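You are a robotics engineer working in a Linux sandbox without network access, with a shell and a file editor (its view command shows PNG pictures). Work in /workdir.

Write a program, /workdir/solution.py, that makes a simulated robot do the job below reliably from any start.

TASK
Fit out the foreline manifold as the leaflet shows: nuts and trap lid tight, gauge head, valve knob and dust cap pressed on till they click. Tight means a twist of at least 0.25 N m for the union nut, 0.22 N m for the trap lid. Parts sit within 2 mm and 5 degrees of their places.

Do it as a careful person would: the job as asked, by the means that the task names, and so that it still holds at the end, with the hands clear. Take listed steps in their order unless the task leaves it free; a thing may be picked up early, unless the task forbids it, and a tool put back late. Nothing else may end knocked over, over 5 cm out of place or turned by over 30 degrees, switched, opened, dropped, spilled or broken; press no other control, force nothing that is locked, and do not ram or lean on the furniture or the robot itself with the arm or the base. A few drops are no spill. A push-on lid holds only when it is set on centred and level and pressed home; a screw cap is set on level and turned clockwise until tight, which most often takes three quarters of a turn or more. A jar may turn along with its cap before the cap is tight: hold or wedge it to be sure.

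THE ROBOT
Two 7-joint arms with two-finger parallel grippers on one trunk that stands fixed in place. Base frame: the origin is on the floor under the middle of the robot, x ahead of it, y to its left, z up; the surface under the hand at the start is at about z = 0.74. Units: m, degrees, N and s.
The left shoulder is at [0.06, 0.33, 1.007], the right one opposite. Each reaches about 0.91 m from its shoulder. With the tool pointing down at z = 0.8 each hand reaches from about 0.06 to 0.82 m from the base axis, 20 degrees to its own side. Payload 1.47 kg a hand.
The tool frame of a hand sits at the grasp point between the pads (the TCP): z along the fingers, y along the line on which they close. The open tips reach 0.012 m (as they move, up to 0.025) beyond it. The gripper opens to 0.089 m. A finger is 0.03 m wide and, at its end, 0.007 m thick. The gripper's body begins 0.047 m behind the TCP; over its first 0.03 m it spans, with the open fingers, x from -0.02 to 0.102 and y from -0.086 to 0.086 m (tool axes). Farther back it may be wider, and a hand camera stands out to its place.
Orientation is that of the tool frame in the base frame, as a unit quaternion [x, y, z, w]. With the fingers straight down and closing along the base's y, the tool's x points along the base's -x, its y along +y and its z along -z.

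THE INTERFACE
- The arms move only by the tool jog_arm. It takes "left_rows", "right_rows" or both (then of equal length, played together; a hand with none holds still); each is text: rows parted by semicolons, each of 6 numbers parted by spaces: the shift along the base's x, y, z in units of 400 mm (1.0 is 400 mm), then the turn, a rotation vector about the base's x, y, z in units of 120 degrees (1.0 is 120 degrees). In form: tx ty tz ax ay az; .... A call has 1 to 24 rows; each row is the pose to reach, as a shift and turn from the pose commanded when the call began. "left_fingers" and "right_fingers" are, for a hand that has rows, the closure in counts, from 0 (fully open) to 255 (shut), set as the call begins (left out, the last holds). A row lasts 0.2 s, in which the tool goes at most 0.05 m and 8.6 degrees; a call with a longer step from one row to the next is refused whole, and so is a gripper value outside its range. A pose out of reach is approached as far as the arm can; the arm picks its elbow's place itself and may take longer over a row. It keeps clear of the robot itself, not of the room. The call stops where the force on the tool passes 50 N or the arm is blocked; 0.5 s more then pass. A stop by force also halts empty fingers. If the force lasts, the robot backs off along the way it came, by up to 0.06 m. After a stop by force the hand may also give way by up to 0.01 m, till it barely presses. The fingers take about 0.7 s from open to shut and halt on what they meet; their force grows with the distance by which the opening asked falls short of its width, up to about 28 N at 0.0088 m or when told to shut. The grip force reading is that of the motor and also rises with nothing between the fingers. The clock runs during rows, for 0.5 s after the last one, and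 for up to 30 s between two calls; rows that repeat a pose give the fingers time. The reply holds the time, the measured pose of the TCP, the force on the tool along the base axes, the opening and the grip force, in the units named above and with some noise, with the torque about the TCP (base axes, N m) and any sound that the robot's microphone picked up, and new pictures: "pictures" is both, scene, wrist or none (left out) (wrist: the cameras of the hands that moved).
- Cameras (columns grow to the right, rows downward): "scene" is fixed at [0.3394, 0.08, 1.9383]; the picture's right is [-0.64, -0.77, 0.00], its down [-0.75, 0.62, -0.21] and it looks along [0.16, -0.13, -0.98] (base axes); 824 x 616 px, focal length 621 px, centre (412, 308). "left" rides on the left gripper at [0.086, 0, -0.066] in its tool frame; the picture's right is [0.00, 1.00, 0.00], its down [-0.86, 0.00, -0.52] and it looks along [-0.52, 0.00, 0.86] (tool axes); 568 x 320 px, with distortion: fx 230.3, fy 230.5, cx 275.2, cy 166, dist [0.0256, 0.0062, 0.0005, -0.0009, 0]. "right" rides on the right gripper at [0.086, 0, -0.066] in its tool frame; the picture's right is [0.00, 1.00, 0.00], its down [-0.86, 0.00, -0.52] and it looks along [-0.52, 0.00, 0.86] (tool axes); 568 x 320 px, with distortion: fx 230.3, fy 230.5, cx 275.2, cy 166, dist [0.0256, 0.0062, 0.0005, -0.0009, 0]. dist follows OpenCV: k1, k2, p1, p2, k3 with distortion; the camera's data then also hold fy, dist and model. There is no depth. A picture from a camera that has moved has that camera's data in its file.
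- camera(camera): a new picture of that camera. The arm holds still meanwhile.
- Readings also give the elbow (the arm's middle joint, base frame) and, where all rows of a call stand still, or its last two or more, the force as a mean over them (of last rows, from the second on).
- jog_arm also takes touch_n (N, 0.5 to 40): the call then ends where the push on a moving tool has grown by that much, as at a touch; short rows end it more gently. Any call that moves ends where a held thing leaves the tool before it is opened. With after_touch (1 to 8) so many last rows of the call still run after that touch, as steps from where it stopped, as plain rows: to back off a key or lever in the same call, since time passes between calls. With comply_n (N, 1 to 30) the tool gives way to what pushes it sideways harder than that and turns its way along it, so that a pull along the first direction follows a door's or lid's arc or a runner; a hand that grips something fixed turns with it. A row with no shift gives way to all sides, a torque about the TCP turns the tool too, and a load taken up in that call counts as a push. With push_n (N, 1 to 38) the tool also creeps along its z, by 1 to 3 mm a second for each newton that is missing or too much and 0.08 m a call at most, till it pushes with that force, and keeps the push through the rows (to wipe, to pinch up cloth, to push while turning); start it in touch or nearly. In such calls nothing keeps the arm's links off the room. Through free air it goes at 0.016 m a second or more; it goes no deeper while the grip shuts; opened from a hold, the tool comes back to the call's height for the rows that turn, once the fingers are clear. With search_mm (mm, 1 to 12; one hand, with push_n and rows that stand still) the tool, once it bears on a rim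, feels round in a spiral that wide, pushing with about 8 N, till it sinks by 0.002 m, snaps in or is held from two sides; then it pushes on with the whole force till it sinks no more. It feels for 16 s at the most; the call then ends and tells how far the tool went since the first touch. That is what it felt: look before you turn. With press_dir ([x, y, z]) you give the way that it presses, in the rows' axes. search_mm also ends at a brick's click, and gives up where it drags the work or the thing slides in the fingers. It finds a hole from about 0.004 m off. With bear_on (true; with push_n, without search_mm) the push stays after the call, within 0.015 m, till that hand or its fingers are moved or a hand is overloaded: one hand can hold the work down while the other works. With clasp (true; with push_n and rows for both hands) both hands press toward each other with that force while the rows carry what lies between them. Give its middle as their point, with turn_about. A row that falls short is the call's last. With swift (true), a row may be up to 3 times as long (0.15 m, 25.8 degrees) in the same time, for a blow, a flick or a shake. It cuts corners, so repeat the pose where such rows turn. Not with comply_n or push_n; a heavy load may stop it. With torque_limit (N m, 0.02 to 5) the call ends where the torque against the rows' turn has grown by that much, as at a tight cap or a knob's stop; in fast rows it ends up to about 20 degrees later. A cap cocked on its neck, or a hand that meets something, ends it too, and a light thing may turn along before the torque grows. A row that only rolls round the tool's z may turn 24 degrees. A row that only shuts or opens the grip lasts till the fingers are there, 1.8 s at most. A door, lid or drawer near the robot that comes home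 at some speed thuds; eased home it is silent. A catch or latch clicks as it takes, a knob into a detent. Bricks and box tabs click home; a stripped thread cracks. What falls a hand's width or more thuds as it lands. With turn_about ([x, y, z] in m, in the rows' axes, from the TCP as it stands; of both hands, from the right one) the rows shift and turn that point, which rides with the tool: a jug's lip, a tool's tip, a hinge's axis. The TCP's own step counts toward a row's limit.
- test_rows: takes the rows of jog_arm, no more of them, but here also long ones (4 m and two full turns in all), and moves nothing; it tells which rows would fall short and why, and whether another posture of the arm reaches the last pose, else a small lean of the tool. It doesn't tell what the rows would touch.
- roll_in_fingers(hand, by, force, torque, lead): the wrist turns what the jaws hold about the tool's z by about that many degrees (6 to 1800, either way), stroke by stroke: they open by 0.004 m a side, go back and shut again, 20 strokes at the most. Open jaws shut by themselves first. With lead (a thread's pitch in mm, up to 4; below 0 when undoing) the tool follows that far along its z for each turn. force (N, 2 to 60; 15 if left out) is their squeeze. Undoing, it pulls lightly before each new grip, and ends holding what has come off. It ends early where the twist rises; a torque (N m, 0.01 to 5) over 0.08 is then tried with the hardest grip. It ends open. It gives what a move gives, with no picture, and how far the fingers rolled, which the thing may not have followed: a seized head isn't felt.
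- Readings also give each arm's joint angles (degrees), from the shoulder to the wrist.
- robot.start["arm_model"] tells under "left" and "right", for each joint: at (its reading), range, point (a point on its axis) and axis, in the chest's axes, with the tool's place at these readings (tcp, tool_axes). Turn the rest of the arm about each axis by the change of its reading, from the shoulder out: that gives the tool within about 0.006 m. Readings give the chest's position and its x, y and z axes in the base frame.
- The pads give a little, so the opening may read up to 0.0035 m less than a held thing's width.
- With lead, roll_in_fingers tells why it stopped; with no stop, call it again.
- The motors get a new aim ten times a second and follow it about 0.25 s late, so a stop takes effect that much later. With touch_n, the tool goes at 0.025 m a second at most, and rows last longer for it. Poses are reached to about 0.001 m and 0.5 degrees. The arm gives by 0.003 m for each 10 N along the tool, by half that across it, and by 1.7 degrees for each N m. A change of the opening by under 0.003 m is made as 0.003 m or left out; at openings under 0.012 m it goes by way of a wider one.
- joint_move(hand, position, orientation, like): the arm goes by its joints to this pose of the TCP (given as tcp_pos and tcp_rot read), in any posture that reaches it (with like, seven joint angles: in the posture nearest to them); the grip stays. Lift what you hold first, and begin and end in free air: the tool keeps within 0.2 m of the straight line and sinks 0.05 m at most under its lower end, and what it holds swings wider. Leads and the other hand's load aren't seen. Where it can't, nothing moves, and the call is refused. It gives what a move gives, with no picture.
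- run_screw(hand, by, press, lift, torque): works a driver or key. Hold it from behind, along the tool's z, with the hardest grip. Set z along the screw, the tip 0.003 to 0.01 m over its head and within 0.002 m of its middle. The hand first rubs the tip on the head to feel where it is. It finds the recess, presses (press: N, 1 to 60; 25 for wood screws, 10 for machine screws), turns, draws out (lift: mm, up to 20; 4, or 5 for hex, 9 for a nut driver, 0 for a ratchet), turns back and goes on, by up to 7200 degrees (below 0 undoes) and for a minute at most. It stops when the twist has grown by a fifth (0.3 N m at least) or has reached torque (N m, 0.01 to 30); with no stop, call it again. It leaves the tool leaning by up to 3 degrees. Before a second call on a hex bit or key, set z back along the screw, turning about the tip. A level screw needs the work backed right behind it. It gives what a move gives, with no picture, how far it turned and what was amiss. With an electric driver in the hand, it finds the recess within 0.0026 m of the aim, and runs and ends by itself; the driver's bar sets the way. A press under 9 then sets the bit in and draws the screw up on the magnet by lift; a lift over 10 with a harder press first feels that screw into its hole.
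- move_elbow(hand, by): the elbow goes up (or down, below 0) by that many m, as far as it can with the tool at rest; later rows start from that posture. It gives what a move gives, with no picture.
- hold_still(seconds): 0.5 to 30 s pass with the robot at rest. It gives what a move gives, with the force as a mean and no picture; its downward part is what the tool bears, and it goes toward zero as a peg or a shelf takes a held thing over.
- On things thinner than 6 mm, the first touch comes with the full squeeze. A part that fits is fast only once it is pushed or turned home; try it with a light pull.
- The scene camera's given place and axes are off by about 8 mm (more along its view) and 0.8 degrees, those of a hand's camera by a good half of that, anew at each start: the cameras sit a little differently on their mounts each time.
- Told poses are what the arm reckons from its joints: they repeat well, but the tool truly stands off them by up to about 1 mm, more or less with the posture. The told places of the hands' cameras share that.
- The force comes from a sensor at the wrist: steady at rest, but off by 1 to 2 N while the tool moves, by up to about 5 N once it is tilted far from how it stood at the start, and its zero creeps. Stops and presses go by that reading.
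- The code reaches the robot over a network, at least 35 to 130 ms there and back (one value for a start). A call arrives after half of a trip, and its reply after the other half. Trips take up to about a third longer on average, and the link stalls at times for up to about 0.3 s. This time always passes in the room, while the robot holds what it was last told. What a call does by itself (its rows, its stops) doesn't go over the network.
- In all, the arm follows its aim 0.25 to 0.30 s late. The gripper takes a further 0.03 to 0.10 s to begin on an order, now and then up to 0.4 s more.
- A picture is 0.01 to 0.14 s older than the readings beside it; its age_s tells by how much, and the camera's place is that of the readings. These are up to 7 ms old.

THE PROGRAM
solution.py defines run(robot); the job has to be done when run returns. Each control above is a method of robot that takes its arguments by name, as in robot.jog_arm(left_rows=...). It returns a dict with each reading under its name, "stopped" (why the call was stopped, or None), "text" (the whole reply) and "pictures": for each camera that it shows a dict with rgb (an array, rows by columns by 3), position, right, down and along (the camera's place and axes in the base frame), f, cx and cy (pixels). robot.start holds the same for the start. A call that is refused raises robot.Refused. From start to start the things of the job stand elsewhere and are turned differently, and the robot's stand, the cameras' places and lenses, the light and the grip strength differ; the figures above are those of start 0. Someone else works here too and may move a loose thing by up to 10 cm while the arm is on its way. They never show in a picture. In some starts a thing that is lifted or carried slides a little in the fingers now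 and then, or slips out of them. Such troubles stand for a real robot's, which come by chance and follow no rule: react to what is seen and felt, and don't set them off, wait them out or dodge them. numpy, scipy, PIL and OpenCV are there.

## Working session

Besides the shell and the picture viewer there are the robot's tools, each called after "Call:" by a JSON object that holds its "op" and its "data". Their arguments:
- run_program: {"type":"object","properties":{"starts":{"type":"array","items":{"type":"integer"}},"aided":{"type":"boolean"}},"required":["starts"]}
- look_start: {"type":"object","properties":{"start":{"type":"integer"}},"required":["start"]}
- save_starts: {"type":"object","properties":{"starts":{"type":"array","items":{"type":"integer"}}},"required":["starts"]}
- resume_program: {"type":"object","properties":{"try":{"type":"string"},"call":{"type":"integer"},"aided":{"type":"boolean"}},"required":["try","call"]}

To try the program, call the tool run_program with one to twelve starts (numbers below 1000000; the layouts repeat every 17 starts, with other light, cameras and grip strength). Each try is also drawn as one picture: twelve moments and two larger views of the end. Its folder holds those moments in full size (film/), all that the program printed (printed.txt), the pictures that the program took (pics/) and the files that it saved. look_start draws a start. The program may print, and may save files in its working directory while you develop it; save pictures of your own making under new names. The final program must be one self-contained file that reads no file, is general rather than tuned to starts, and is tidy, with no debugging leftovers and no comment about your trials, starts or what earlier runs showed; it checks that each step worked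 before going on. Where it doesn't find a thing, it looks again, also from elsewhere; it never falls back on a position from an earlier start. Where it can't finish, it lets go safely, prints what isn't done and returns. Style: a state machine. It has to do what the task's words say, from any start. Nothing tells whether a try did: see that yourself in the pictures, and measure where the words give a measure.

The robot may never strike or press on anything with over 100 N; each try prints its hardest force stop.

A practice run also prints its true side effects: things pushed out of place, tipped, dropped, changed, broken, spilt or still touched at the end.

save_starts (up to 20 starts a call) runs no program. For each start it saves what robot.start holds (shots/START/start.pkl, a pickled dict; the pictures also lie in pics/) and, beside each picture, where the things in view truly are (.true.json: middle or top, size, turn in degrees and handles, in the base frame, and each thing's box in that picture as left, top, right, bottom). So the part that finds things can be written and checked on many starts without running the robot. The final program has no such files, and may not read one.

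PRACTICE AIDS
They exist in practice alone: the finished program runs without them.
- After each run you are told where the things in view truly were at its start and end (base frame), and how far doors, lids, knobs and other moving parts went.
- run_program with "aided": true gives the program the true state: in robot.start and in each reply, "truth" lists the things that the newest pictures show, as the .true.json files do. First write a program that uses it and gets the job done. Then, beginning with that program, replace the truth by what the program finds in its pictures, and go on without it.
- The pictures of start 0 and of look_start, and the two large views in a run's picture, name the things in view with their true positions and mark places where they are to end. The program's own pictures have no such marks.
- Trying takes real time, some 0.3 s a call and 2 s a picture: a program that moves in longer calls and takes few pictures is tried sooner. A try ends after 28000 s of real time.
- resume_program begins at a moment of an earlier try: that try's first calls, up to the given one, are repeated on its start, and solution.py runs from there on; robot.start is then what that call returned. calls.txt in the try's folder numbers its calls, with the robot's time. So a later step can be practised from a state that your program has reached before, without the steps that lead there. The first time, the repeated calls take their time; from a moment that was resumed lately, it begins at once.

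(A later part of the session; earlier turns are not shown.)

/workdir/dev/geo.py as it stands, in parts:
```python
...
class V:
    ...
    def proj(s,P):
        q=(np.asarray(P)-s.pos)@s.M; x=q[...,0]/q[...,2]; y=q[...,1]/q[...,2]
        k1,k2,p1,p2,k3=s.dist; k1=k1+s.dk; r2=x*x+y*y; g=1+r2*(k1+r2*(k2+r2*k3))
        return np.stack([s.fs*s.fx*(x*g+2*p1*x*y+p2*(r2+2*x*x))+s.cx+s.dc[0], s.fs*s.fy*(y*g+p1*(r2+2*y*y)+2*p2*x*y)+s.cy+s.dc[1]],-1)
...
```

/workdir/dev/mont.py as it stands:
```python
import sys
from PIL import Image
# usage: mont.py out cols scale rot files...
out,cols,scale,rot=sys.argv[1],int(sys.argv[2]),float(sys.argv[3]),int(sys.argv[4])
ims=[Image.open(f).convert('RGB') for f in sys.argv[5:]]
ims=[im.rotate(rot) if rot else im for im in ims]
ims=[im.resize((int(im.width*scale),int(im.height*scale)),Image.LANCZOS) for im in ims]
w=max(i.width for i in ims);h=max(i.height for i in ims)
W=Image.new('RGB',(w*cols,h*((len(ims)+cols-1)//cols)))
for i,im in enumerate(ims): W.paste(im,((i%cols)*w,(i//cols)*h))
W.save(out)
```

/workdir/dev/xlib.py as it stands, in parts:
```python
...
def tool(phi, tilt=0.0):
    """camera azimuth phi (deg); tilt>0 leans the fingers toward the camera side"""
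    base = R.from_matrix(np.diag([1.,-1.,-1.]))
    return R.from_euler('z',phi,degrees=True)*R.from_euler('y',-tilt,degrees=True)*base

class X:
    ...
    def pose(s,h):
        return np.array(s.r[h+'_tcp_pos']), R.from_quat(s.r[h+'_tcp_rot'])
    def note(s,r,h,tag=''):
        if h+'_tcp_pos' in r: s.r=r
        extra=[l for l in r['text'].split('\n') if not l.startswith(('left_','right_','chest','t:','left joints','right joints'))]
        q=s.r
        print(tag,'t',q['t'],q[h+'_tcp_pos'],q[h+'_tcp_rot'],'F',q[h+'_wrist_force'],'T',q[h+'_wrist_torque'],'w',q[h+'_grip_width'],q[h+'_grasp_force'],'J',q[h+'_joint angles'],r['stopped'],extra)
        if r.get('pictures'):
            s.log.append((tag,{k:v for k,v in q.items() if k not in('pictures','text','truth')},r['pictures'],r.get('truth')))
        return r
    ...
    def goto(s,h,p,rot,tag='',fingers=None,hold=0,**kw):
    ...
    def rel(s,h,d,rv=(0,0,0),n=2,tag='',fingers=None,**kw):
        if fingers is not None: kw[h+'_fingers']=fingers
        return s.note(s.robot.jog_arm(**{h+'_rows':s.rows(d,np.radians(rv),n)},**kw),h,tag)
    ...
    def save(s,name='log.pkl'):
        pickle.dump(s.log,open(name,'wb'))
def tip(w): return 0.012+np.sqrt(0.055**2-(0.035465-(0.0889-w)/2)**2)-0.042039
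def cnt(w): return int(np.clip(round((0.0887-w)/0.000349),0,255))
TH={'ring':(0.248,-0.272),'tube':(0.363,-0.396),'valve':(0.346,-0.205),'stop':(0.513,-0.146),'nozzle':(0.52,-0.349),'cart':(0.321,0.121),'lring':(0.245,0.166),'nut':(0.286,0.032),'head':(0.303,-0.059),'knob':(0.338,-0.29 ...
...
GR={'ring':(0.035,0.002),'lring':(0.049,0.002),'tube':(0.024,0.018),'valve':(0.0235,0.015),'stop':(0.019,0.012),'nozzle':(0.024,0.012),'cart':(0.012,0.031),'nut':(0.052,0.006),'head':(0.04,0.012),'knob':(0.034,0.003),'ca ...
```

```bash
cd /workdir; grep -E "^(touch|up|[a-z]*_grip)" runs/005_start8/printed.txt | cut -c1-330; python3 - <<'EOF'
import pickle, numpy as np
from PIL import Image
L=pickle.load(open('runs/005_start8/log.pkl','rb'))
def mont(ims,cols,out,s=1):
    h,w=ims[0].shape[:2]
    W=np.zeros((h*((len(ims)+cols-1)//cols),w*cols,3),np.uint8)
    for i,c in enumerate(ims): W[(i//cols)*h:(i//cols+1)*h,(i%cols)*w:(i%cols+1)*w]=c
    im=Image.fromarray(W); im.resize((int(im.width*s),int(im.height*s)),Image.LANCZOS).save(out)
a=[l[2]['left']['rgb'][0:170,190:360][::-1,::-1] for l in L if l[0].endswith('under')]
b=[l[2]['right']['rgb'][120:290,190:360][::-1,::-1] for l in L if l[0].endswith('held')]
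c=[l[2]['right']['rgb'][120:290,190:360][::-1,::-1] for l in L if l[0].endswith('pre')]
mont(a+b+c[5:],5,'/tmp/a.png',2.2)
EOF
```

```text
touch45 t 18.1 [0.2809, -0.3693, 0.7638] [0.705, 0.709, -0.001, 0.001] F [0.3, 0.4, 0.6] T [-0.02, 0.04, 0.01] w 0.0453 0.1 J [4.6, -20.4, -22.0, 177.6, -20.2, 22.6, -87.7] stopped in row 9 (right hand): the force on the tool changed by as much as was asked; the commanded pose now lies on the row's line, as far along as the tool
up t 19.1 [0.2806, -0.3693, 0.7668] [0.705, 0.709, -0.001, 0.001] F [-0.1, 0.4, 0.5] T [-0.05, -0.01, 0.01] w 0.0453 0.1 J [4.5, -21.7, -21.8, 177.7, -20.2, 23.8, -87.7] None []
touch45 t 21.5 [0.2812, -0.3694, 0.7637] [0.705, 0.709, -0.001, 0.001] F [0.2, 0.3, 0.7] T [-0.04, 0.04, 0.01] w 0.0453 0.0 J [4.7, -20.4, -22.0, 177.6, -20.1, 22.6, -87.7] stopped in row 9 (right hand): the force on the tool changed by as much as was asked; the commanded pose now lies on the row's line, as far along as the tool
up t 23.1 [0.2806, -0.3699, 0.7834] [0.705, 0.709, -0.001, 0.001] F [-0.1, 0.0, -0.3] T [0.01, -0.02, 0.01] w 0.0887 0.1 J [4.1, -28.0, -21.3, 177.4, -19.9, 30.4, -87.9] None []
touch89 t 27.3 [0.2811, -0.3698, 0.7522] [0.705, 0.709, -0.001, 0.001] F [0.2, 0.0, 0.1] T [0.01, 0.03, 0.0] w 0.0887 0.1 J [5.1, -15.9, -22.7, 177.6, -20.2, 18.1, -87.8] stopped in row 18 (right hand): the force on the tool changed by as much as was asked; the commanded pose now lies on the row's line, as far along as the tool 
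ring_grip t 35.7 [0.2487, -0.2713, 0.7666] [0.708, 0.706, -0.001, -0.002] F [-0.2, 0.0, 0.5] T [0.01, -0.03, 0.0] w 0.0347 27.7 J [41.9, -32.7, -42.7, 180.9, -43.2, 32.2, -47.2] None []
valve_grip t 56.8 [0.3455, -0.2043, 0.7798] [0.708, 0.706, 0.001, 0.0] F [-0.3, 0.6, 0.3] T [-0.02, -0.04, 0.01] w 0.0239 28.2 J [70.3, -9.2, -50.1, 160.8, -16.2, 25.8, -54.6] None []
knob_grip t 77.2 [0.3385, -0.2954, 0.7675] [0.708, 0.707, -0.002, 0.0] F [0.2, 0.0, 0.2] T [0.03, 0.03, 0.01] w 0.0341 27.9 J [60.8, -15.3, -61.9, 165.6, -33.0, 25.7, -59.8] None []
cap_grip t 98.2 [0.2332, -0.16, 0.7706] [0.707, 0.707, 0.002, -0.003] F [-0.1, 0.1, 0.1] T [-0.01, -0.02, 0.01] w 0.0205 28.0 J [65.5, -19.2, -28.3, 174.1, -21.4, 24.3, -31.9] None []
head_grip t 119.0 [0.3019, -0.0597, 0.7761] [0.707, 0.707, 0.0, 0.0] F [0.0, 0.3, 0.4] T [-0.02, 0.01, 0.0] w 0.0391 28.6 J [75.2, 3.2, -26.5, 151.1, 3.2, 26.0, -44.1] None []
tube_grip t 142.7 [0.3629, -0.3968, 0.7836] [0.705, 0.709, -0.001, -0.002] F [0.3, 0.0, 0.4] T [0.02, 0.07, 0.0] w 0.0239 27.5 J [55.3, -20.7, -75.0, 159.0, -38.8, 32.9, -75.0] None []
lid_grip t 164.9 [0.453, -0.4616, 0.7922] [0.708, 0.706, 0.0, 0.004] F [1.8, -0.5, 3.2] T [-0.05, 0.09, 0.0] w 0.0341 27.6 J [92.9, -21.1, -113.3, 139.1, -33.8, 36.6, -83.6] None []
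nozzle_grip t 191.0 [0.5207, -0.3479, 0.7771] [0.708, 0.707, -0.002, -0.001] F [0.5, 0.0, 0.3] T [0.01, 0.07, 0.01] w 0.0236 27.7 J [49.4, 27.8, -51.4, 128.4, 35.2, 39.2, -117.1] None []
stop_grip t 213.4 [0.5127, -0.1462, 0.7771] [0.706, 0.708, -0.001, 0.0] F [0.6, 0.1, 0.3] T [0.0, 0.09, 0.0] w 0.0 22.7 J [69.4, 31.5, -48.5, 122.3, 36.1, 41.7, -93.3] None []
nut_grip t 237.5 [0.2869, 0.032, 0.7689] [0.707, 0.707, 0.001, 0.0] F [0.9, 0.2, 0.3] T [-0.01, 0.1, 0.01] w 0.0505 28.1 J [111.1, 22.3, -50.9, 136.4, 32.4, 33.3, -55.6] None []
```

View /tmp/a.png

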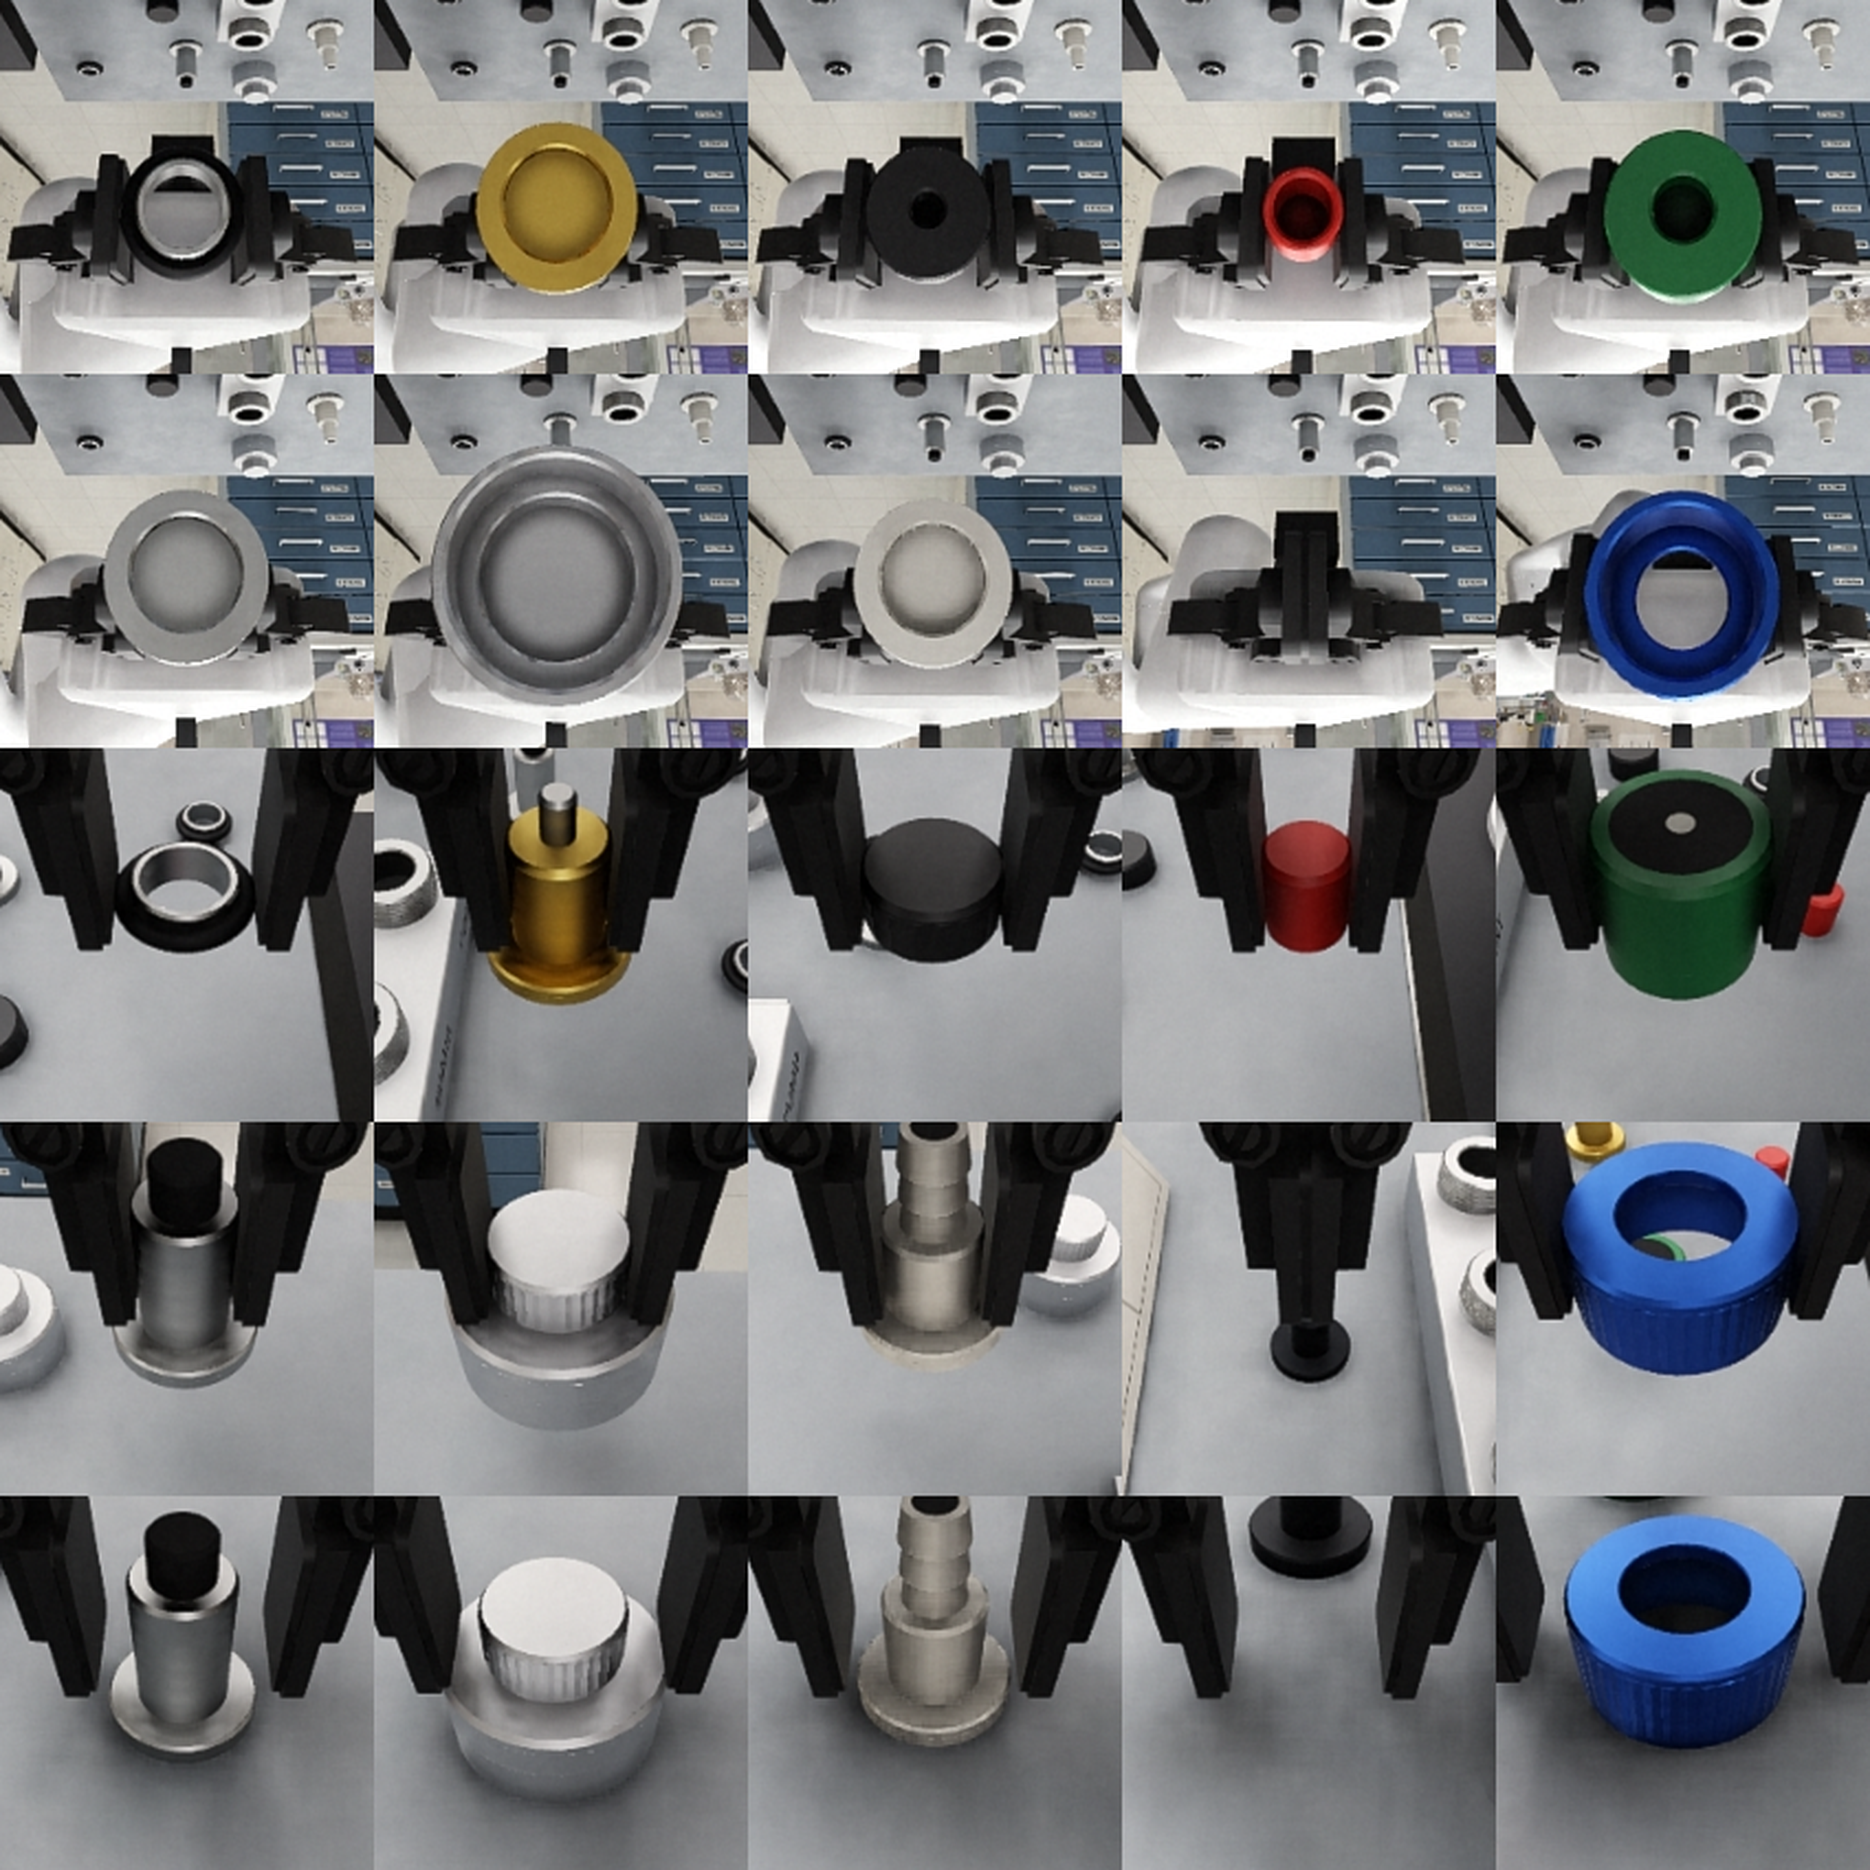

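```bash
cd /workdir
cd dev; cat > rect.py <<'EOF'
from geo import *
from PIL import Image, ImageDraw
import json
tiles=[]
for s in range(17):
    d=pickle.load(open(f'../shots/{s}/start.pkl','rb')); v=V(d['pictures']['scene'])
    th=json.load(open(f'../shots/{s}/pics/000_scene.true.json'))['things']; yc=round(np.mean([t['centre'][1] for t in th]),1)
    xs=np.arange(1.15,0.15,-0.0033); ys=np.arange(yc+0.75,yc-0.7,-0.0033)
    P=np.stack(np.broadcast_arrays(xs[:,None],ys[None,:],0.74),-1); uv=v.proj(P).astype(np.float32)
    im=Image.fromarray(cv2.remap(v.rgb,uv[...,0],uv[...,1],cv2.INTER_LINEAR)); D=ImageDraw.Draw(im)
    for sy in (0.33,-0.33):
        cx=(yc+0.75-sy)/0.0033; cy=(1.15-0.06)/0.0033; r=0.715/0.0033; D.ellipse([cx-r,cy-r,cx+r,cy+r],outline=(255,0,255))
    D.text((3,3),'%d yc %.1f'%(s,yc),fill=(255,255,0)); tiles.append(np.array(im)[:303,:439])
h,w=tiles[0].shape[:2]; W=np.zeros((h*5,w*4,3),np.uint8)
for i,t in enumerate(tiles): W[i//4*h:i//4*h+h,i%4*w:i%4*w+w]=t
Image.fromarray(W).save('/tmp/a.png')
EOF
python3 rect.py
```

```text
(no output)
```

View /tmp/a.png

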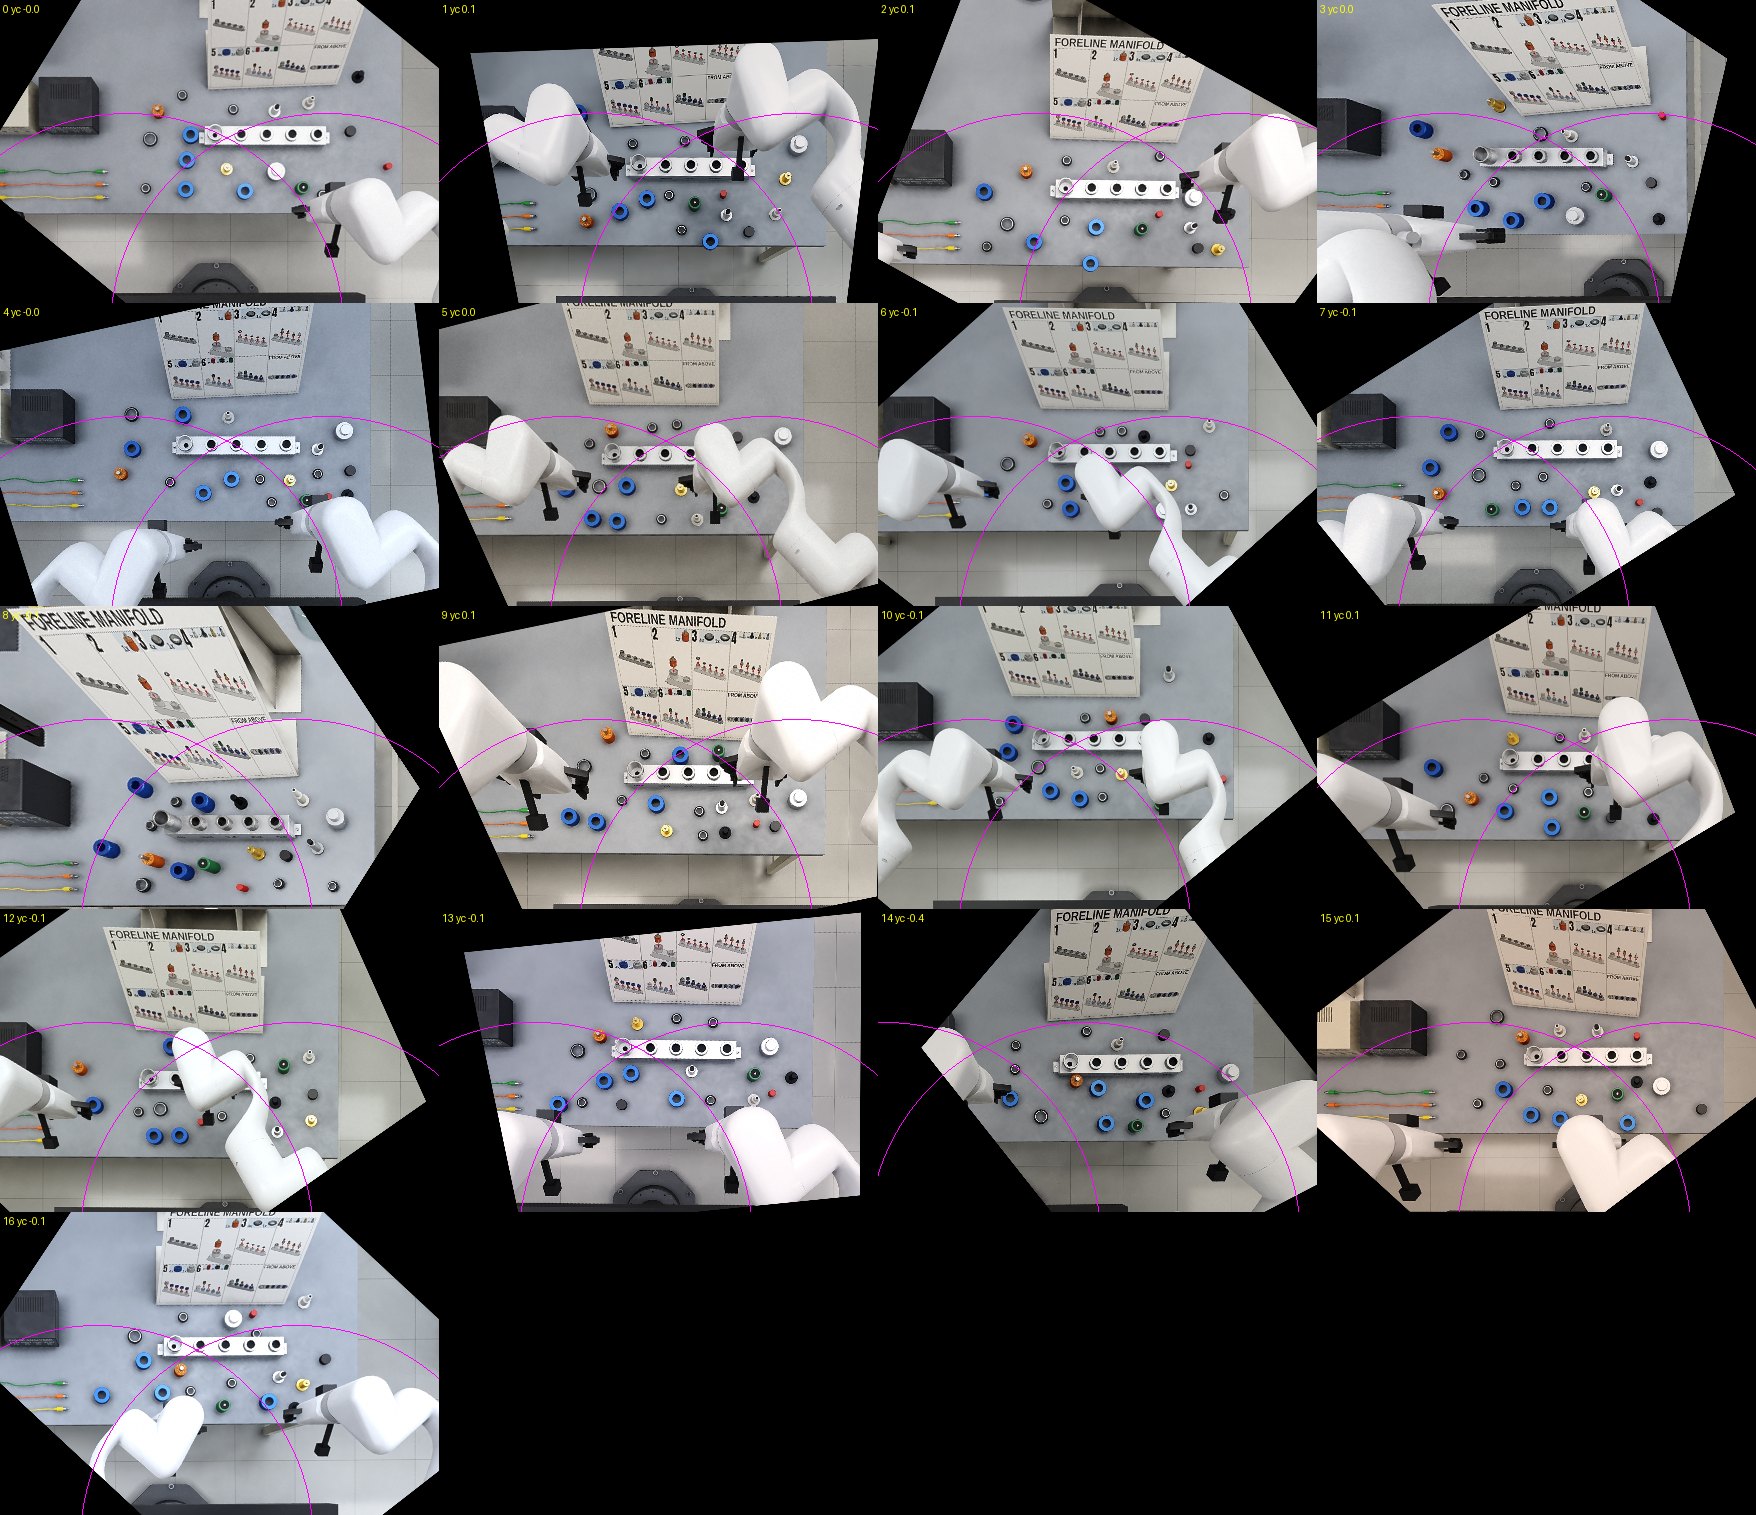

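```bash
cd /workdir; cat > dev/e3.py <<'EOF'
PORT={'trap':(0.4252,0.0296),'gauge':(0.425,-0.0504),'vent':(0.4248,-0.1304),'spare':(0.4246,-0.2103),'pump':(0.4244,-0.2904)}
def run(robot):
    x=X(robot); h='right'
    x.goto('left',[0.3,0.55,1.05],tool(180))
    x.goto(h,[0.35,-0.2,0.95],tool(90))
    def pos(): return np.array(x.r[h+'_tcp_pos'])
    def fetch(k,p=None):
        p=p or TH[k]; w,zt=GR[k]; z=0.7403+zt+tip(w)
        x.goto(h,[p[0],p[1],0.92],tool(90),fingers=cnt(w+0.016))
        x.goto(h,[p[0],p[1],z+0.05],tool(130))
        x.goto(h,[p[0],p[1],z+0.006],tool(130))
        x.goto(h,[p[0],p[1],z],tool(130))
        x.rel(h,[0,0,0],n=1,fingers=255); x.rel(h,[0,0,0],n=1,fingers=cnt(w+0.008))
        x.goto(h,[p[0],p[1],z],tool(90))
        x.rel(h,[0,0,0],n=1,tag=k+'_grip',fingers=255,pictures='wrist')
        g=pos(); off=np.array([0,p[1]-g[1],0.7403-g[2]])
        x.goto(h,[p[0],p[1],0.93],tool(90))
        return off
    def lower(k,off,port,zb,err=(0,0),touch=5):
        t=np.r_[np.array(PORT[port])+err,zb]-off
        x.goto(h,[t[0],t[1],0.93],tool(90))
        x.goto(h,t+[0,0,0.06],tool(90),k+'_look',hold=1,pictures='wrist')
        x.goto(h,t+[0,0,0.03],tool(90))
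        d=t+[0,0,0.02]-pos(); x.rel(h,d,n=2)
        x.rel(h,[0,0,-0.03],n=15,tag=k+'_touch',touch_n=touch,pictures='wrist')
        print('   ',k,'bottom at',pos()+off,'target',PORT[port])
    def push(k,off,f,n=8,**kw):
        x.rel(h,[0,0,0],n=n,tag=k+'_push%d'%f,push_n=f,**kw); print('   ',k,'bottom at',pos()+off)
    def leave(k):
        w=GR[k][0]
        x.rel(h,[0,0,0],n=1,fingers=cnt(w+0.012)); p=pos()
        x.goto(h,p+[0,0,0.05],tool(90),k+'_done',hold=1,pictures='wrist'); x.goto(h,[p[0],p[1],0.93],tool(90))
    def roll(k,off,**kw):
        x.note(robot.roll_in_fingers(hand=h,**kw),h,k+'_roll'); print('   ',k,'bottom at',pos()+off)
    def own(k,off,deg,**kw):
        x.rel(h,[0,0,0],rv=(0,0,-deg),n=max(2,int(abs(deg)/10)),tag=k+'_turn',**kw); print('   ',k,'bottom at',pos()+off)
    o=fetch('ring'); lower('ring',o,'vent',0.786); push('ring',o,6); leave('ring')
    o=fetch('valve'); lower('valve',o,'vent',0.795); push('valve',o,6); leave('valve')
    o=fetch('nut'); lower('nut',o,'vent',0.79); push('nut',o,5)
    for i in range(4): own('nut',o,50,push_n=5,torque_limit=0.3)
    roll('nut',o,by=720,lead=2,torque=0.35); x.goto(h,pos()+[0,0,0.05],x.pose(h)[1]); x.goto(h,pos()+[0,0,0.01],tool(0)); x.goto(h,pos(),tool(90)); leave('nut')
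    o=fetch('knob'); lower('knob',o,'vent',0.832)
    for f in (8,14,20,28): push('knob',o,f,n=5)
    leave('knob')
    o=fetch('cart'); lower('cart',o,'trap',0.79); x.rel(h,[0,0,-0.015],n=8,tag='cart_touch2',touch_n=5); push('cart',o,6); leave('cart')
    o=fetch('lring'); lower('lring',o,'trap',0.806); push('lring',o,6); leave('lring')
    o=fetch('lid'); lower('lid',o,'trap',0.803); push('lid',o,5)
    roll('lid',o,by=900,lead=2,torque=0.32); x.goto(h,pos()+[0,0,0.05],x.pose(h)[1]); leave('lid')
    x.save()
EOF
cat dev/xlib.py dev/e3.py > solution.py
```

```text
(no output)
```

Call:
{"op": "run_program", "data": {"starts": [8]}}

```text
start 8: the program ran to its end; ended at 324 s after 142 calls; force stops 0; side effects: none; picture: runs/006_start8/film.png
truly, at the start (base frame, m): small centring ring middle [0.438, 0.141, 0.745], turned 44.0 degrees; gauge tube middle [0.363, -0.396, 0.766], turned -72.0 degrees; small centring ring middle [0.248, -0.272, 0.745], turned 56.0 degrees; valve housing middle [0.346, -0.205, 0.763], turned -107.0 degrees; small centring ring middle [0.516, 0.062, 0.745], turned 57.0 degrees; blanking stopper middle [0.513, -0.146, 0.756], turned -42.0 degrees; small centring ring middle [0.239, -0.447, 0.745], turned 164.0 degrees; hose nozzle middle [0.52, -0.349, 0.765], turned -119.0 degrees; drying cartridge middle [0.321, 0.121, 0.763], turned 31.0 degrees; large centring ring middle [0.245, 0.166, 0.745], turned 83.0 degrees; union nut middle [0.557, 0.169, 0.752], turned -108.0 degrees; union nut middle [0.286, 0.032, 0.752], turned -47.0 degrees; union nut middle [0.36, 0.274, 0.752], turned 123.0 degrees; union nut middle [0.508, -0.033, 0.752], turned -94.0 degrees; gauge head middle [0.303, -0.059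, 0.758], turned -13.0 degrees; valve knob middle [0.338, -0.296, 0.748], turned 27.0 degrees
truly, at the end (base frame, m): small centring ring middle [0.438, 0.141, 0.745], turned 44.0 degrees; gauge tube middle [0.363, -0.396, 0.766], turned -72.0 degrees; valve housing middle [0.426, -0.13, 0.818], turned -106.0 degrees; small centring ring middle [0.516, 0.062, 0.745], turned 57.0 degrees; blanking stopper middle [0.513, -0.146, 0.756], turned -42.0 degrees; small centring ring middle [0.239, -0.447, 0.745], turned 164.0 degrees; hose nozzle middle [0.52, -0.349, 0.765], turned -119.0 degrees; drying cartridge middle [0.426, 0.033, 0.824], turned 31.0 degrees; large centring ring middle [0.424, 0.029, 0.835], turned 48.0 degrees; union nut middle [0.557, 0.169, 0.752], turned -108.0 degrees; union nut middle [0.425, -0.13, 0.794], turned 114.0 degrees; union nut middle [0.36, 0.274, 0.752], turned 123.0 degrees; union nut middle [0.508, -0.033, 0.752], turned -94.0 degrees; gauge head middle [0.303, -0.059, 0.758], turned -13.0 degrees; valve knob middle [0.427, -0.13, 0.84], turned 26.0 degrees; dust cap middle [0.233, -0.16, 0.752], turned -13.0 degrees
001, 0.0] F [0.6, 0.0, -0.7] T [0.01, 0.08, 0.0] w 0.0341 27.4 J [75.1, 12.9, -32.6, 112.1, 8.3, 57.1, -51.5] None []
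 t 258.2 [0.4247, 0.0289, 0.8844] [0.71, 0.705, -0.003, 0.001] F [0.7, -0.1, -0.8] T [0.04, 0.1, 0.0] w 0.0341 27.8 J [74.1, 15.6, -31.5, 114.2, 10.0, 53.2, -52.2] None []
 t 259.3 [0.4256, 0.0305, 0.8775] [0.71, 0.705, -0.003, 0.001] F [-0.5, -0.9, 3.5] T [-0.02, 0.08, 0.0] w 0.0341 27.9 J [73.7, 16.4, -31.1, 114.3, 10.6, 52.3, -52.5] None []
lid_touch t 260.3 [0.4256, 0.0304, 0.8773] [0.71, 0.705, -0.002, 0.001] F [0.3, -0.4, 0.3] T [0.03, 0.06, 0.0] w 0.0341 27.7 J [73.6, 16.3, -31.0, 114.5, 10.5, 52.1, -52.5] stopped in row 2 (right hand): the force on the tool changed by as much as was asked; the commanded pose now lies on the row's line, as far along as the tool got ["stopped in row 2 (right hand): the force on the tool changed by as much as was asked; the commanded pose now lies on the row's line, as far along as the tool got"]
    lid bottom at [0.4256 0.0309 0.8255] target (0.4252, 0.0296)
lid_push5 t 262.6 [0.4256, 0.0304, 0.8773] [0.709, 0.705, 0.0, 0.0] F [0.6, 0.2, 3.4] T [0.04, 0.07, 0.0] w 0.0341 27.9 J [73.6, 16.2, -31.0, 114.7, 10.5, 51.8, -52.5] None []
    lid bottom at [0.4256 0.0309 0.8255]
lid_roll t 316.7 [0.4246, 0.0298, 0.8773] [-0.701, 0.713, 0.001, -0.001] F [0.5, -0.3, 0.2] T [0.06, 0.07, 0.0] w 0.0508 0.0 J [73.7, 16.1, -31.1, 114.8, 10.5, 51.9, 128.1] None ['fingers rolled: 900.0', 'strokes: 6']
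    lid bottom at [0.4246 0.0303 0.8255]
 t 317.7 [0.4248, 0.0293, 0.9266] [-0.701, 0.713, 0.0, 0.0] F [0.3, -0.3, -0.5] T [0.05, 0.04, -0.01] w 0.0508 0.0 J [74.1, 11.8, -31.6, 111.2, 7.2, 58.9, 130.3] None []
 t 318.8 [0.4247, 0.0291, 0.9265] [-0.701, 0.713, 0.0, 0.0] F [0.4, 0.0, 0.2] T [0.01, 0.06, 0.0] w 0.0459 0.1 J [74.1, 11.8, -31.6, 111.3, 7.2, 58.8, 130.3] None []
lid_done t 322.7 [0.4249, 0.0283, 0.9507] [-0.021, 1.0, 0.001, -0.001] F [0.2, -0.1, 0.2] T [0.03, 0.02, 0.0] w 0.0459 0.1 J [100.7, 91.6, -119.5, 102.3, 85.0, 119.3, 175.1] None ['right hand out of reach, approached as far as the arm can: row 12 (row 12: joint 7 at its end (1 is at the shoulder); short by 0.002 m and 7.0 degrees)']
 t 324.3 [0.4239, 0.0291, 0.9504] [-0.016, 1.0, 0.001, 0.0] F [0.4, -0.6, 0.0] T [0.09, 0.05, -0.01] w 0.0459 0.0 J [96.9, 97.9, -125.3, 102.3, 91.0, 126.1, 175.5] None ['right hand out of reach, approached as far as the arm can: row 1 (row 1: joint 7 at its end (1 is at the shoulder); short by 0.001 m and 7.0 degrees)']
```

```bash
cd /workdir; cat > dev/pp.py <<'EOF'
import sys,re
for l in open(sys.argv[1]):
    if l.startswith(' t ') or l.startswith('  via'): continue
    l=re.sub(r' J \[.*?\]','',l); l=re.sub(r'\] \[[-0-9., ]*\] F','] F',l)
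    l=re.sub(r'stopped in (row \d+).*?: (.{25}).*?\[',r'STOP \1 \2 [',l,1); l=re.sub(r'["\']stopped in row.*?got["\']','',l)
    print(l.rstrip()[:260].replace(' None',''))
EOF
python3 dev/pp.py runs/006_start8/printed.txt | grep -v -E "_look|_done" | sed 's/target.*//' | head -64; python3 - <<'EOF'
import pickle, numpy as np
from PIL import Image
L=pickle.load(open('runs/006_start8/log.pkl','rb'))
def mont(ims,cols,out,s=1):
    h,w=ims[0].shape[:2]
    W=np.zeros((h*((len(ims)+cols-1)//cols),w*cols,3),np.uint8)
    for i,c in enumerate(ims): W[(i//cols)*h:(i//cols+1)*h,(i%cols)*w:(i%cols+1)*w]=c
    im=Image.fromarray(W); im.resize((int(im.width*s),int(im.height*s)),Image.LANCZOS).save(out)
a=[[l[2]['right']['rgb'][90:290,200:350][::-1,::-1] for l in L if l[0].endswith(k)] for k in ('look','touch','done')]
mont(a[0]+a[1]+a[2],7,'/tmp/a.png',1.5)
EOF
```

```text
ring_grip t 17.2 [0.2479, -0.2724, 0.767] F [0.3, 0.4, -0.1] T [-0.06, 0.04, 0.0] w 0.0347 27.8 []
ring_touch t 27.1 [0.4249, -0.1304, 0.8148] F [0.2, -0.3, 0.8] T [0.04, 0.05, 0.01] w 0.0347 27.5 STOP row 12 the force on the tool cha []
    ring bottom at [ 0.4249 -0.13    0.7881] 
ring_push6 t 29.3 [0.425, -0.1305, 0.8147] F [-0.8, -0.1, 6.8] T [0.01, 0.19, 0.0] w 0.0347 28.2 []
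    ring bottom at [ 0.425  -0.1301  0.788 ]
valve_grip t 43.4 [0.3462, -0.2044, 0.78] F [0.0, 0.2, 0.3] T [0.0, 0.01, 0.0] w 0.0239 27.9 []
valve_touch t 52.7 [0.4254, -0.1296, 0.8349] F [0.2, 0.0, 0.6] T [-0.03, 0.01, 0.0] w 0.0239 27.8 STOP row 13 the force on the tool cha []
    valve bottom at [ 0.4254 -0.1302  0.7952] 
valve_push6 t 54.9 [0.4259, -0.1292, 0.8349] F [-0.4, -0.6, 4.6] T [0.03, 0.07, 0.0] w 0.0239 28.2 []
    valve bottom at [ 0.4259 -0.1298  0.7952]
nut_grip t 71.3 [0.2861, 0.0323, 0.7684] F [0.1, 0.3, 0.4] T [-0.02, 0.01, 0.01] w 0.0508 27.7 []
nut_touch t 81.3 [0.425, -0.1301, 0.8156] F [0.1, 0.3, 0.5] T [-0.02, 0.02, 0.0] w 0.0505 26.9 STOP row 13 the force on the tool cha []
    nut bottom at [ 0.425  -0.1304  0.7875] 
nut_push5 t 83.6 [0.425, -0.1301, 0.8156] F [0.2, -2.2, 5.6] T [-0.05, 0.06, 0.02] w 0.0505 27.0 []
    nut bottom at [ 0.425  -0.1304  0.7875]
nut_turn t 85.2 [0.425, -0.1301, 0.8153] F [-0.2, -1.2, 3.6] T [-0.02, 0.04, 0.05] w 0.0505 27.1 []
    nut bottom at [ 0.425  -0.1304  0.7872]
nut_turn t 86.9 [0.4253, -0.13, 0.8151] F [-0.5, -1.4, 4.0] T [-0.11, 0.02, 0.05] w 0.0505 27.0 []
    nut bottom at [ 0.4253 -0.1303  0.787 ]
nut_turn t 88.5 [0.4253, -0.13, 0.8149] F [-0.8, -1.1, 3.8] T [-0.05, 0.04, 0.04] w 0.0505 27.0 []
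    nut bottom at [ 0.4253 -0.1303  0.7868]
nut_turn t 90.2 [0.4253, -0.13, 0.8146] F [-0.3, -1.2, 4.1] T [-0.05, 0.07, 0.04] w 0.0505 26.7 []
    nut bottom at [ 0.4253 -0.1303  0.7865]
nut_roll t 141.9 [0.4251, -0.1308, 0.8098] F [0.0, 0.1, 0.3] T [0.01, 0.0, 0.01] w 0.0747 0.1 ['fingers rolled: 720.0', 'strokes: 5']
    nut bottom at [ 0.4251 -0.1311  0.7817]
knob_grip t 164.2 [0.3382, -0.2957, 0.7672] F [0.6, 0.2, 0.4] T [-0.02, 0.1, 0.0] w 0.0341 28.0 []
knob_touch t 174.2 [0.425, -0.1305, 0.8597] F [0.5, 0.1, 0.4] T [-0.03, 0.06, 0.0] w 0.0341 27.2 STOP row 12 the force on the tool cha []
    knob bottom at [ 0.425  -0.1308  0.8328] 
knob_push8 t 175.8 [0.4258, -0.1298, 0.8597] F [-1.0, -0.5, 6.3] T [0.02, 0.15, 0.0] w 0.0341 27.9 []
    knob bottom at [ 0.4258 -0.1301  0.8328]
knob_push14 t 177.5 [0.4261, -0.1295, 0.8596] F [-1.2, -1.5, 11.9] T [-0.04, 0.17, 0.0] w 0.0341 28.7 []
    knob bottom at [ 0.4261 -0.1298  0.8327]
knob_push20 t 179.2 [0.4262, -0.1294, 0.8595] F [-4.1, -3.5, 19.0] T [-0.05, 0.23, 0.0] w 0.0341 28.3 []
    knob bottom at [ 0.4262 -0.1297  0.8326]
knob_push28 t 180.8 [0.4267, -0.1282, 0.8536] F [-6.2, -1.7, 23.5] T [-0.05, 0.31, 0.0] w 0.0335 28.0 []
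    knob bottom at [ 0.4267 -0.1285  0.8267]
cart_grip t 195.6 [0.3206, 0.1204, 0.7963] F [0.2, -0.1, 0.1] T [0.02, 0.06, 0.01] w 0.0127 27.9 []
cart_touch t 203.5 [0.425, 0.0305, 0.8622] F [2.3, 2.2, 0.3] T [0.01, 0.07, 0.01] w 0.0127 28.1 STOP row 5 the force on the tool cha []
    cart bottom at [0.425  0.0311 0.8062] 
cart_touch2 t 204.8 [0.4251, 0.0305, 0.8622] F [1.1, 1.2, 0.6] T [0.08, 0.11, 0.01] w 0.0127 28.2 STOP row 3 the force on the tool cha []
cart_push6 t 207.0 [0.4251, 0.0305, 0.8622] F [-1.1, 1.4, 5.6] T [0.01, 0.18, 0.0] w 0.0127 28.0 []
    cart bottom at [0.4251 0.0311 0.8062]
lring_grip t 222.8 [0.2454, 0.1655, 0.7644] F [0.8, -0.2, 0.6] T [0.03, 0.12, 0.0] w 0.048 27.9 []
lring_touch t 231.0 [0.4258, 0.0302, 0.8553] F [1.0, -0.2, 0.2] T [0.05, 0.15, 0.01] w 0.048 27.0 STOP row 3 the force on the tool cha []
    lring bottom at [0.4258 0.0307 0.8312] 
lring_push6 t 233.2 [0.4261, 0.0303, 0.8544] F [-0.4, -0.7, 6.9] T [-0.02, 0.2, 0.01] w 0.048 27.5 []
    lring bottom at [0.4261 0.0308 0.8303]
lid_grip t 249.6 [0.4531, -0.462, 0.7921] F [0.5, -0.4, 0.4] T [0.05, 0.1, 0.0] w 0.0341 27.9 []
lid_touch t 260.3 [0.4256, 0.0304, 0.8773] F [0.3, -0.4, 0.3] T [0.03, 0.06, 0.0] w 0.0341 27.7 STOP row 2 the force on the tool cha []
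    lid bottom at [0.4256 0.0309 0.8255] 
lid_push5 t 262.6 [0.4256, 0.0304, 0.8773] F [0.6, 0.2, 3.4] T [0.04, 0.07, 0.0] w 0.0341 27.9 []
    lid bottom at [0.4256 0.0309 0.8255]
lid_roll t 316.7 [0.4246, 0.0298, 0.8773] F [0.5, -0.3, 0.2] T [0.06, 0.07, 0.0] w 0.0508 0.0 ['fingers rolled: 900.0', 'strokes: 6']
    lid bottom at [0.4246 0.0303 0.8255]/workdir/dev/pp.py:5: DeprecationWarning: 'count' is passed as positional argument
  l=re.sub(r'stopped in (row \d+).*?: (.{25}).*?\[',r'STOP \1 \2 [',l,1); l=re.sub(r'["\']stopped in row.*?got["\']','',l)
```

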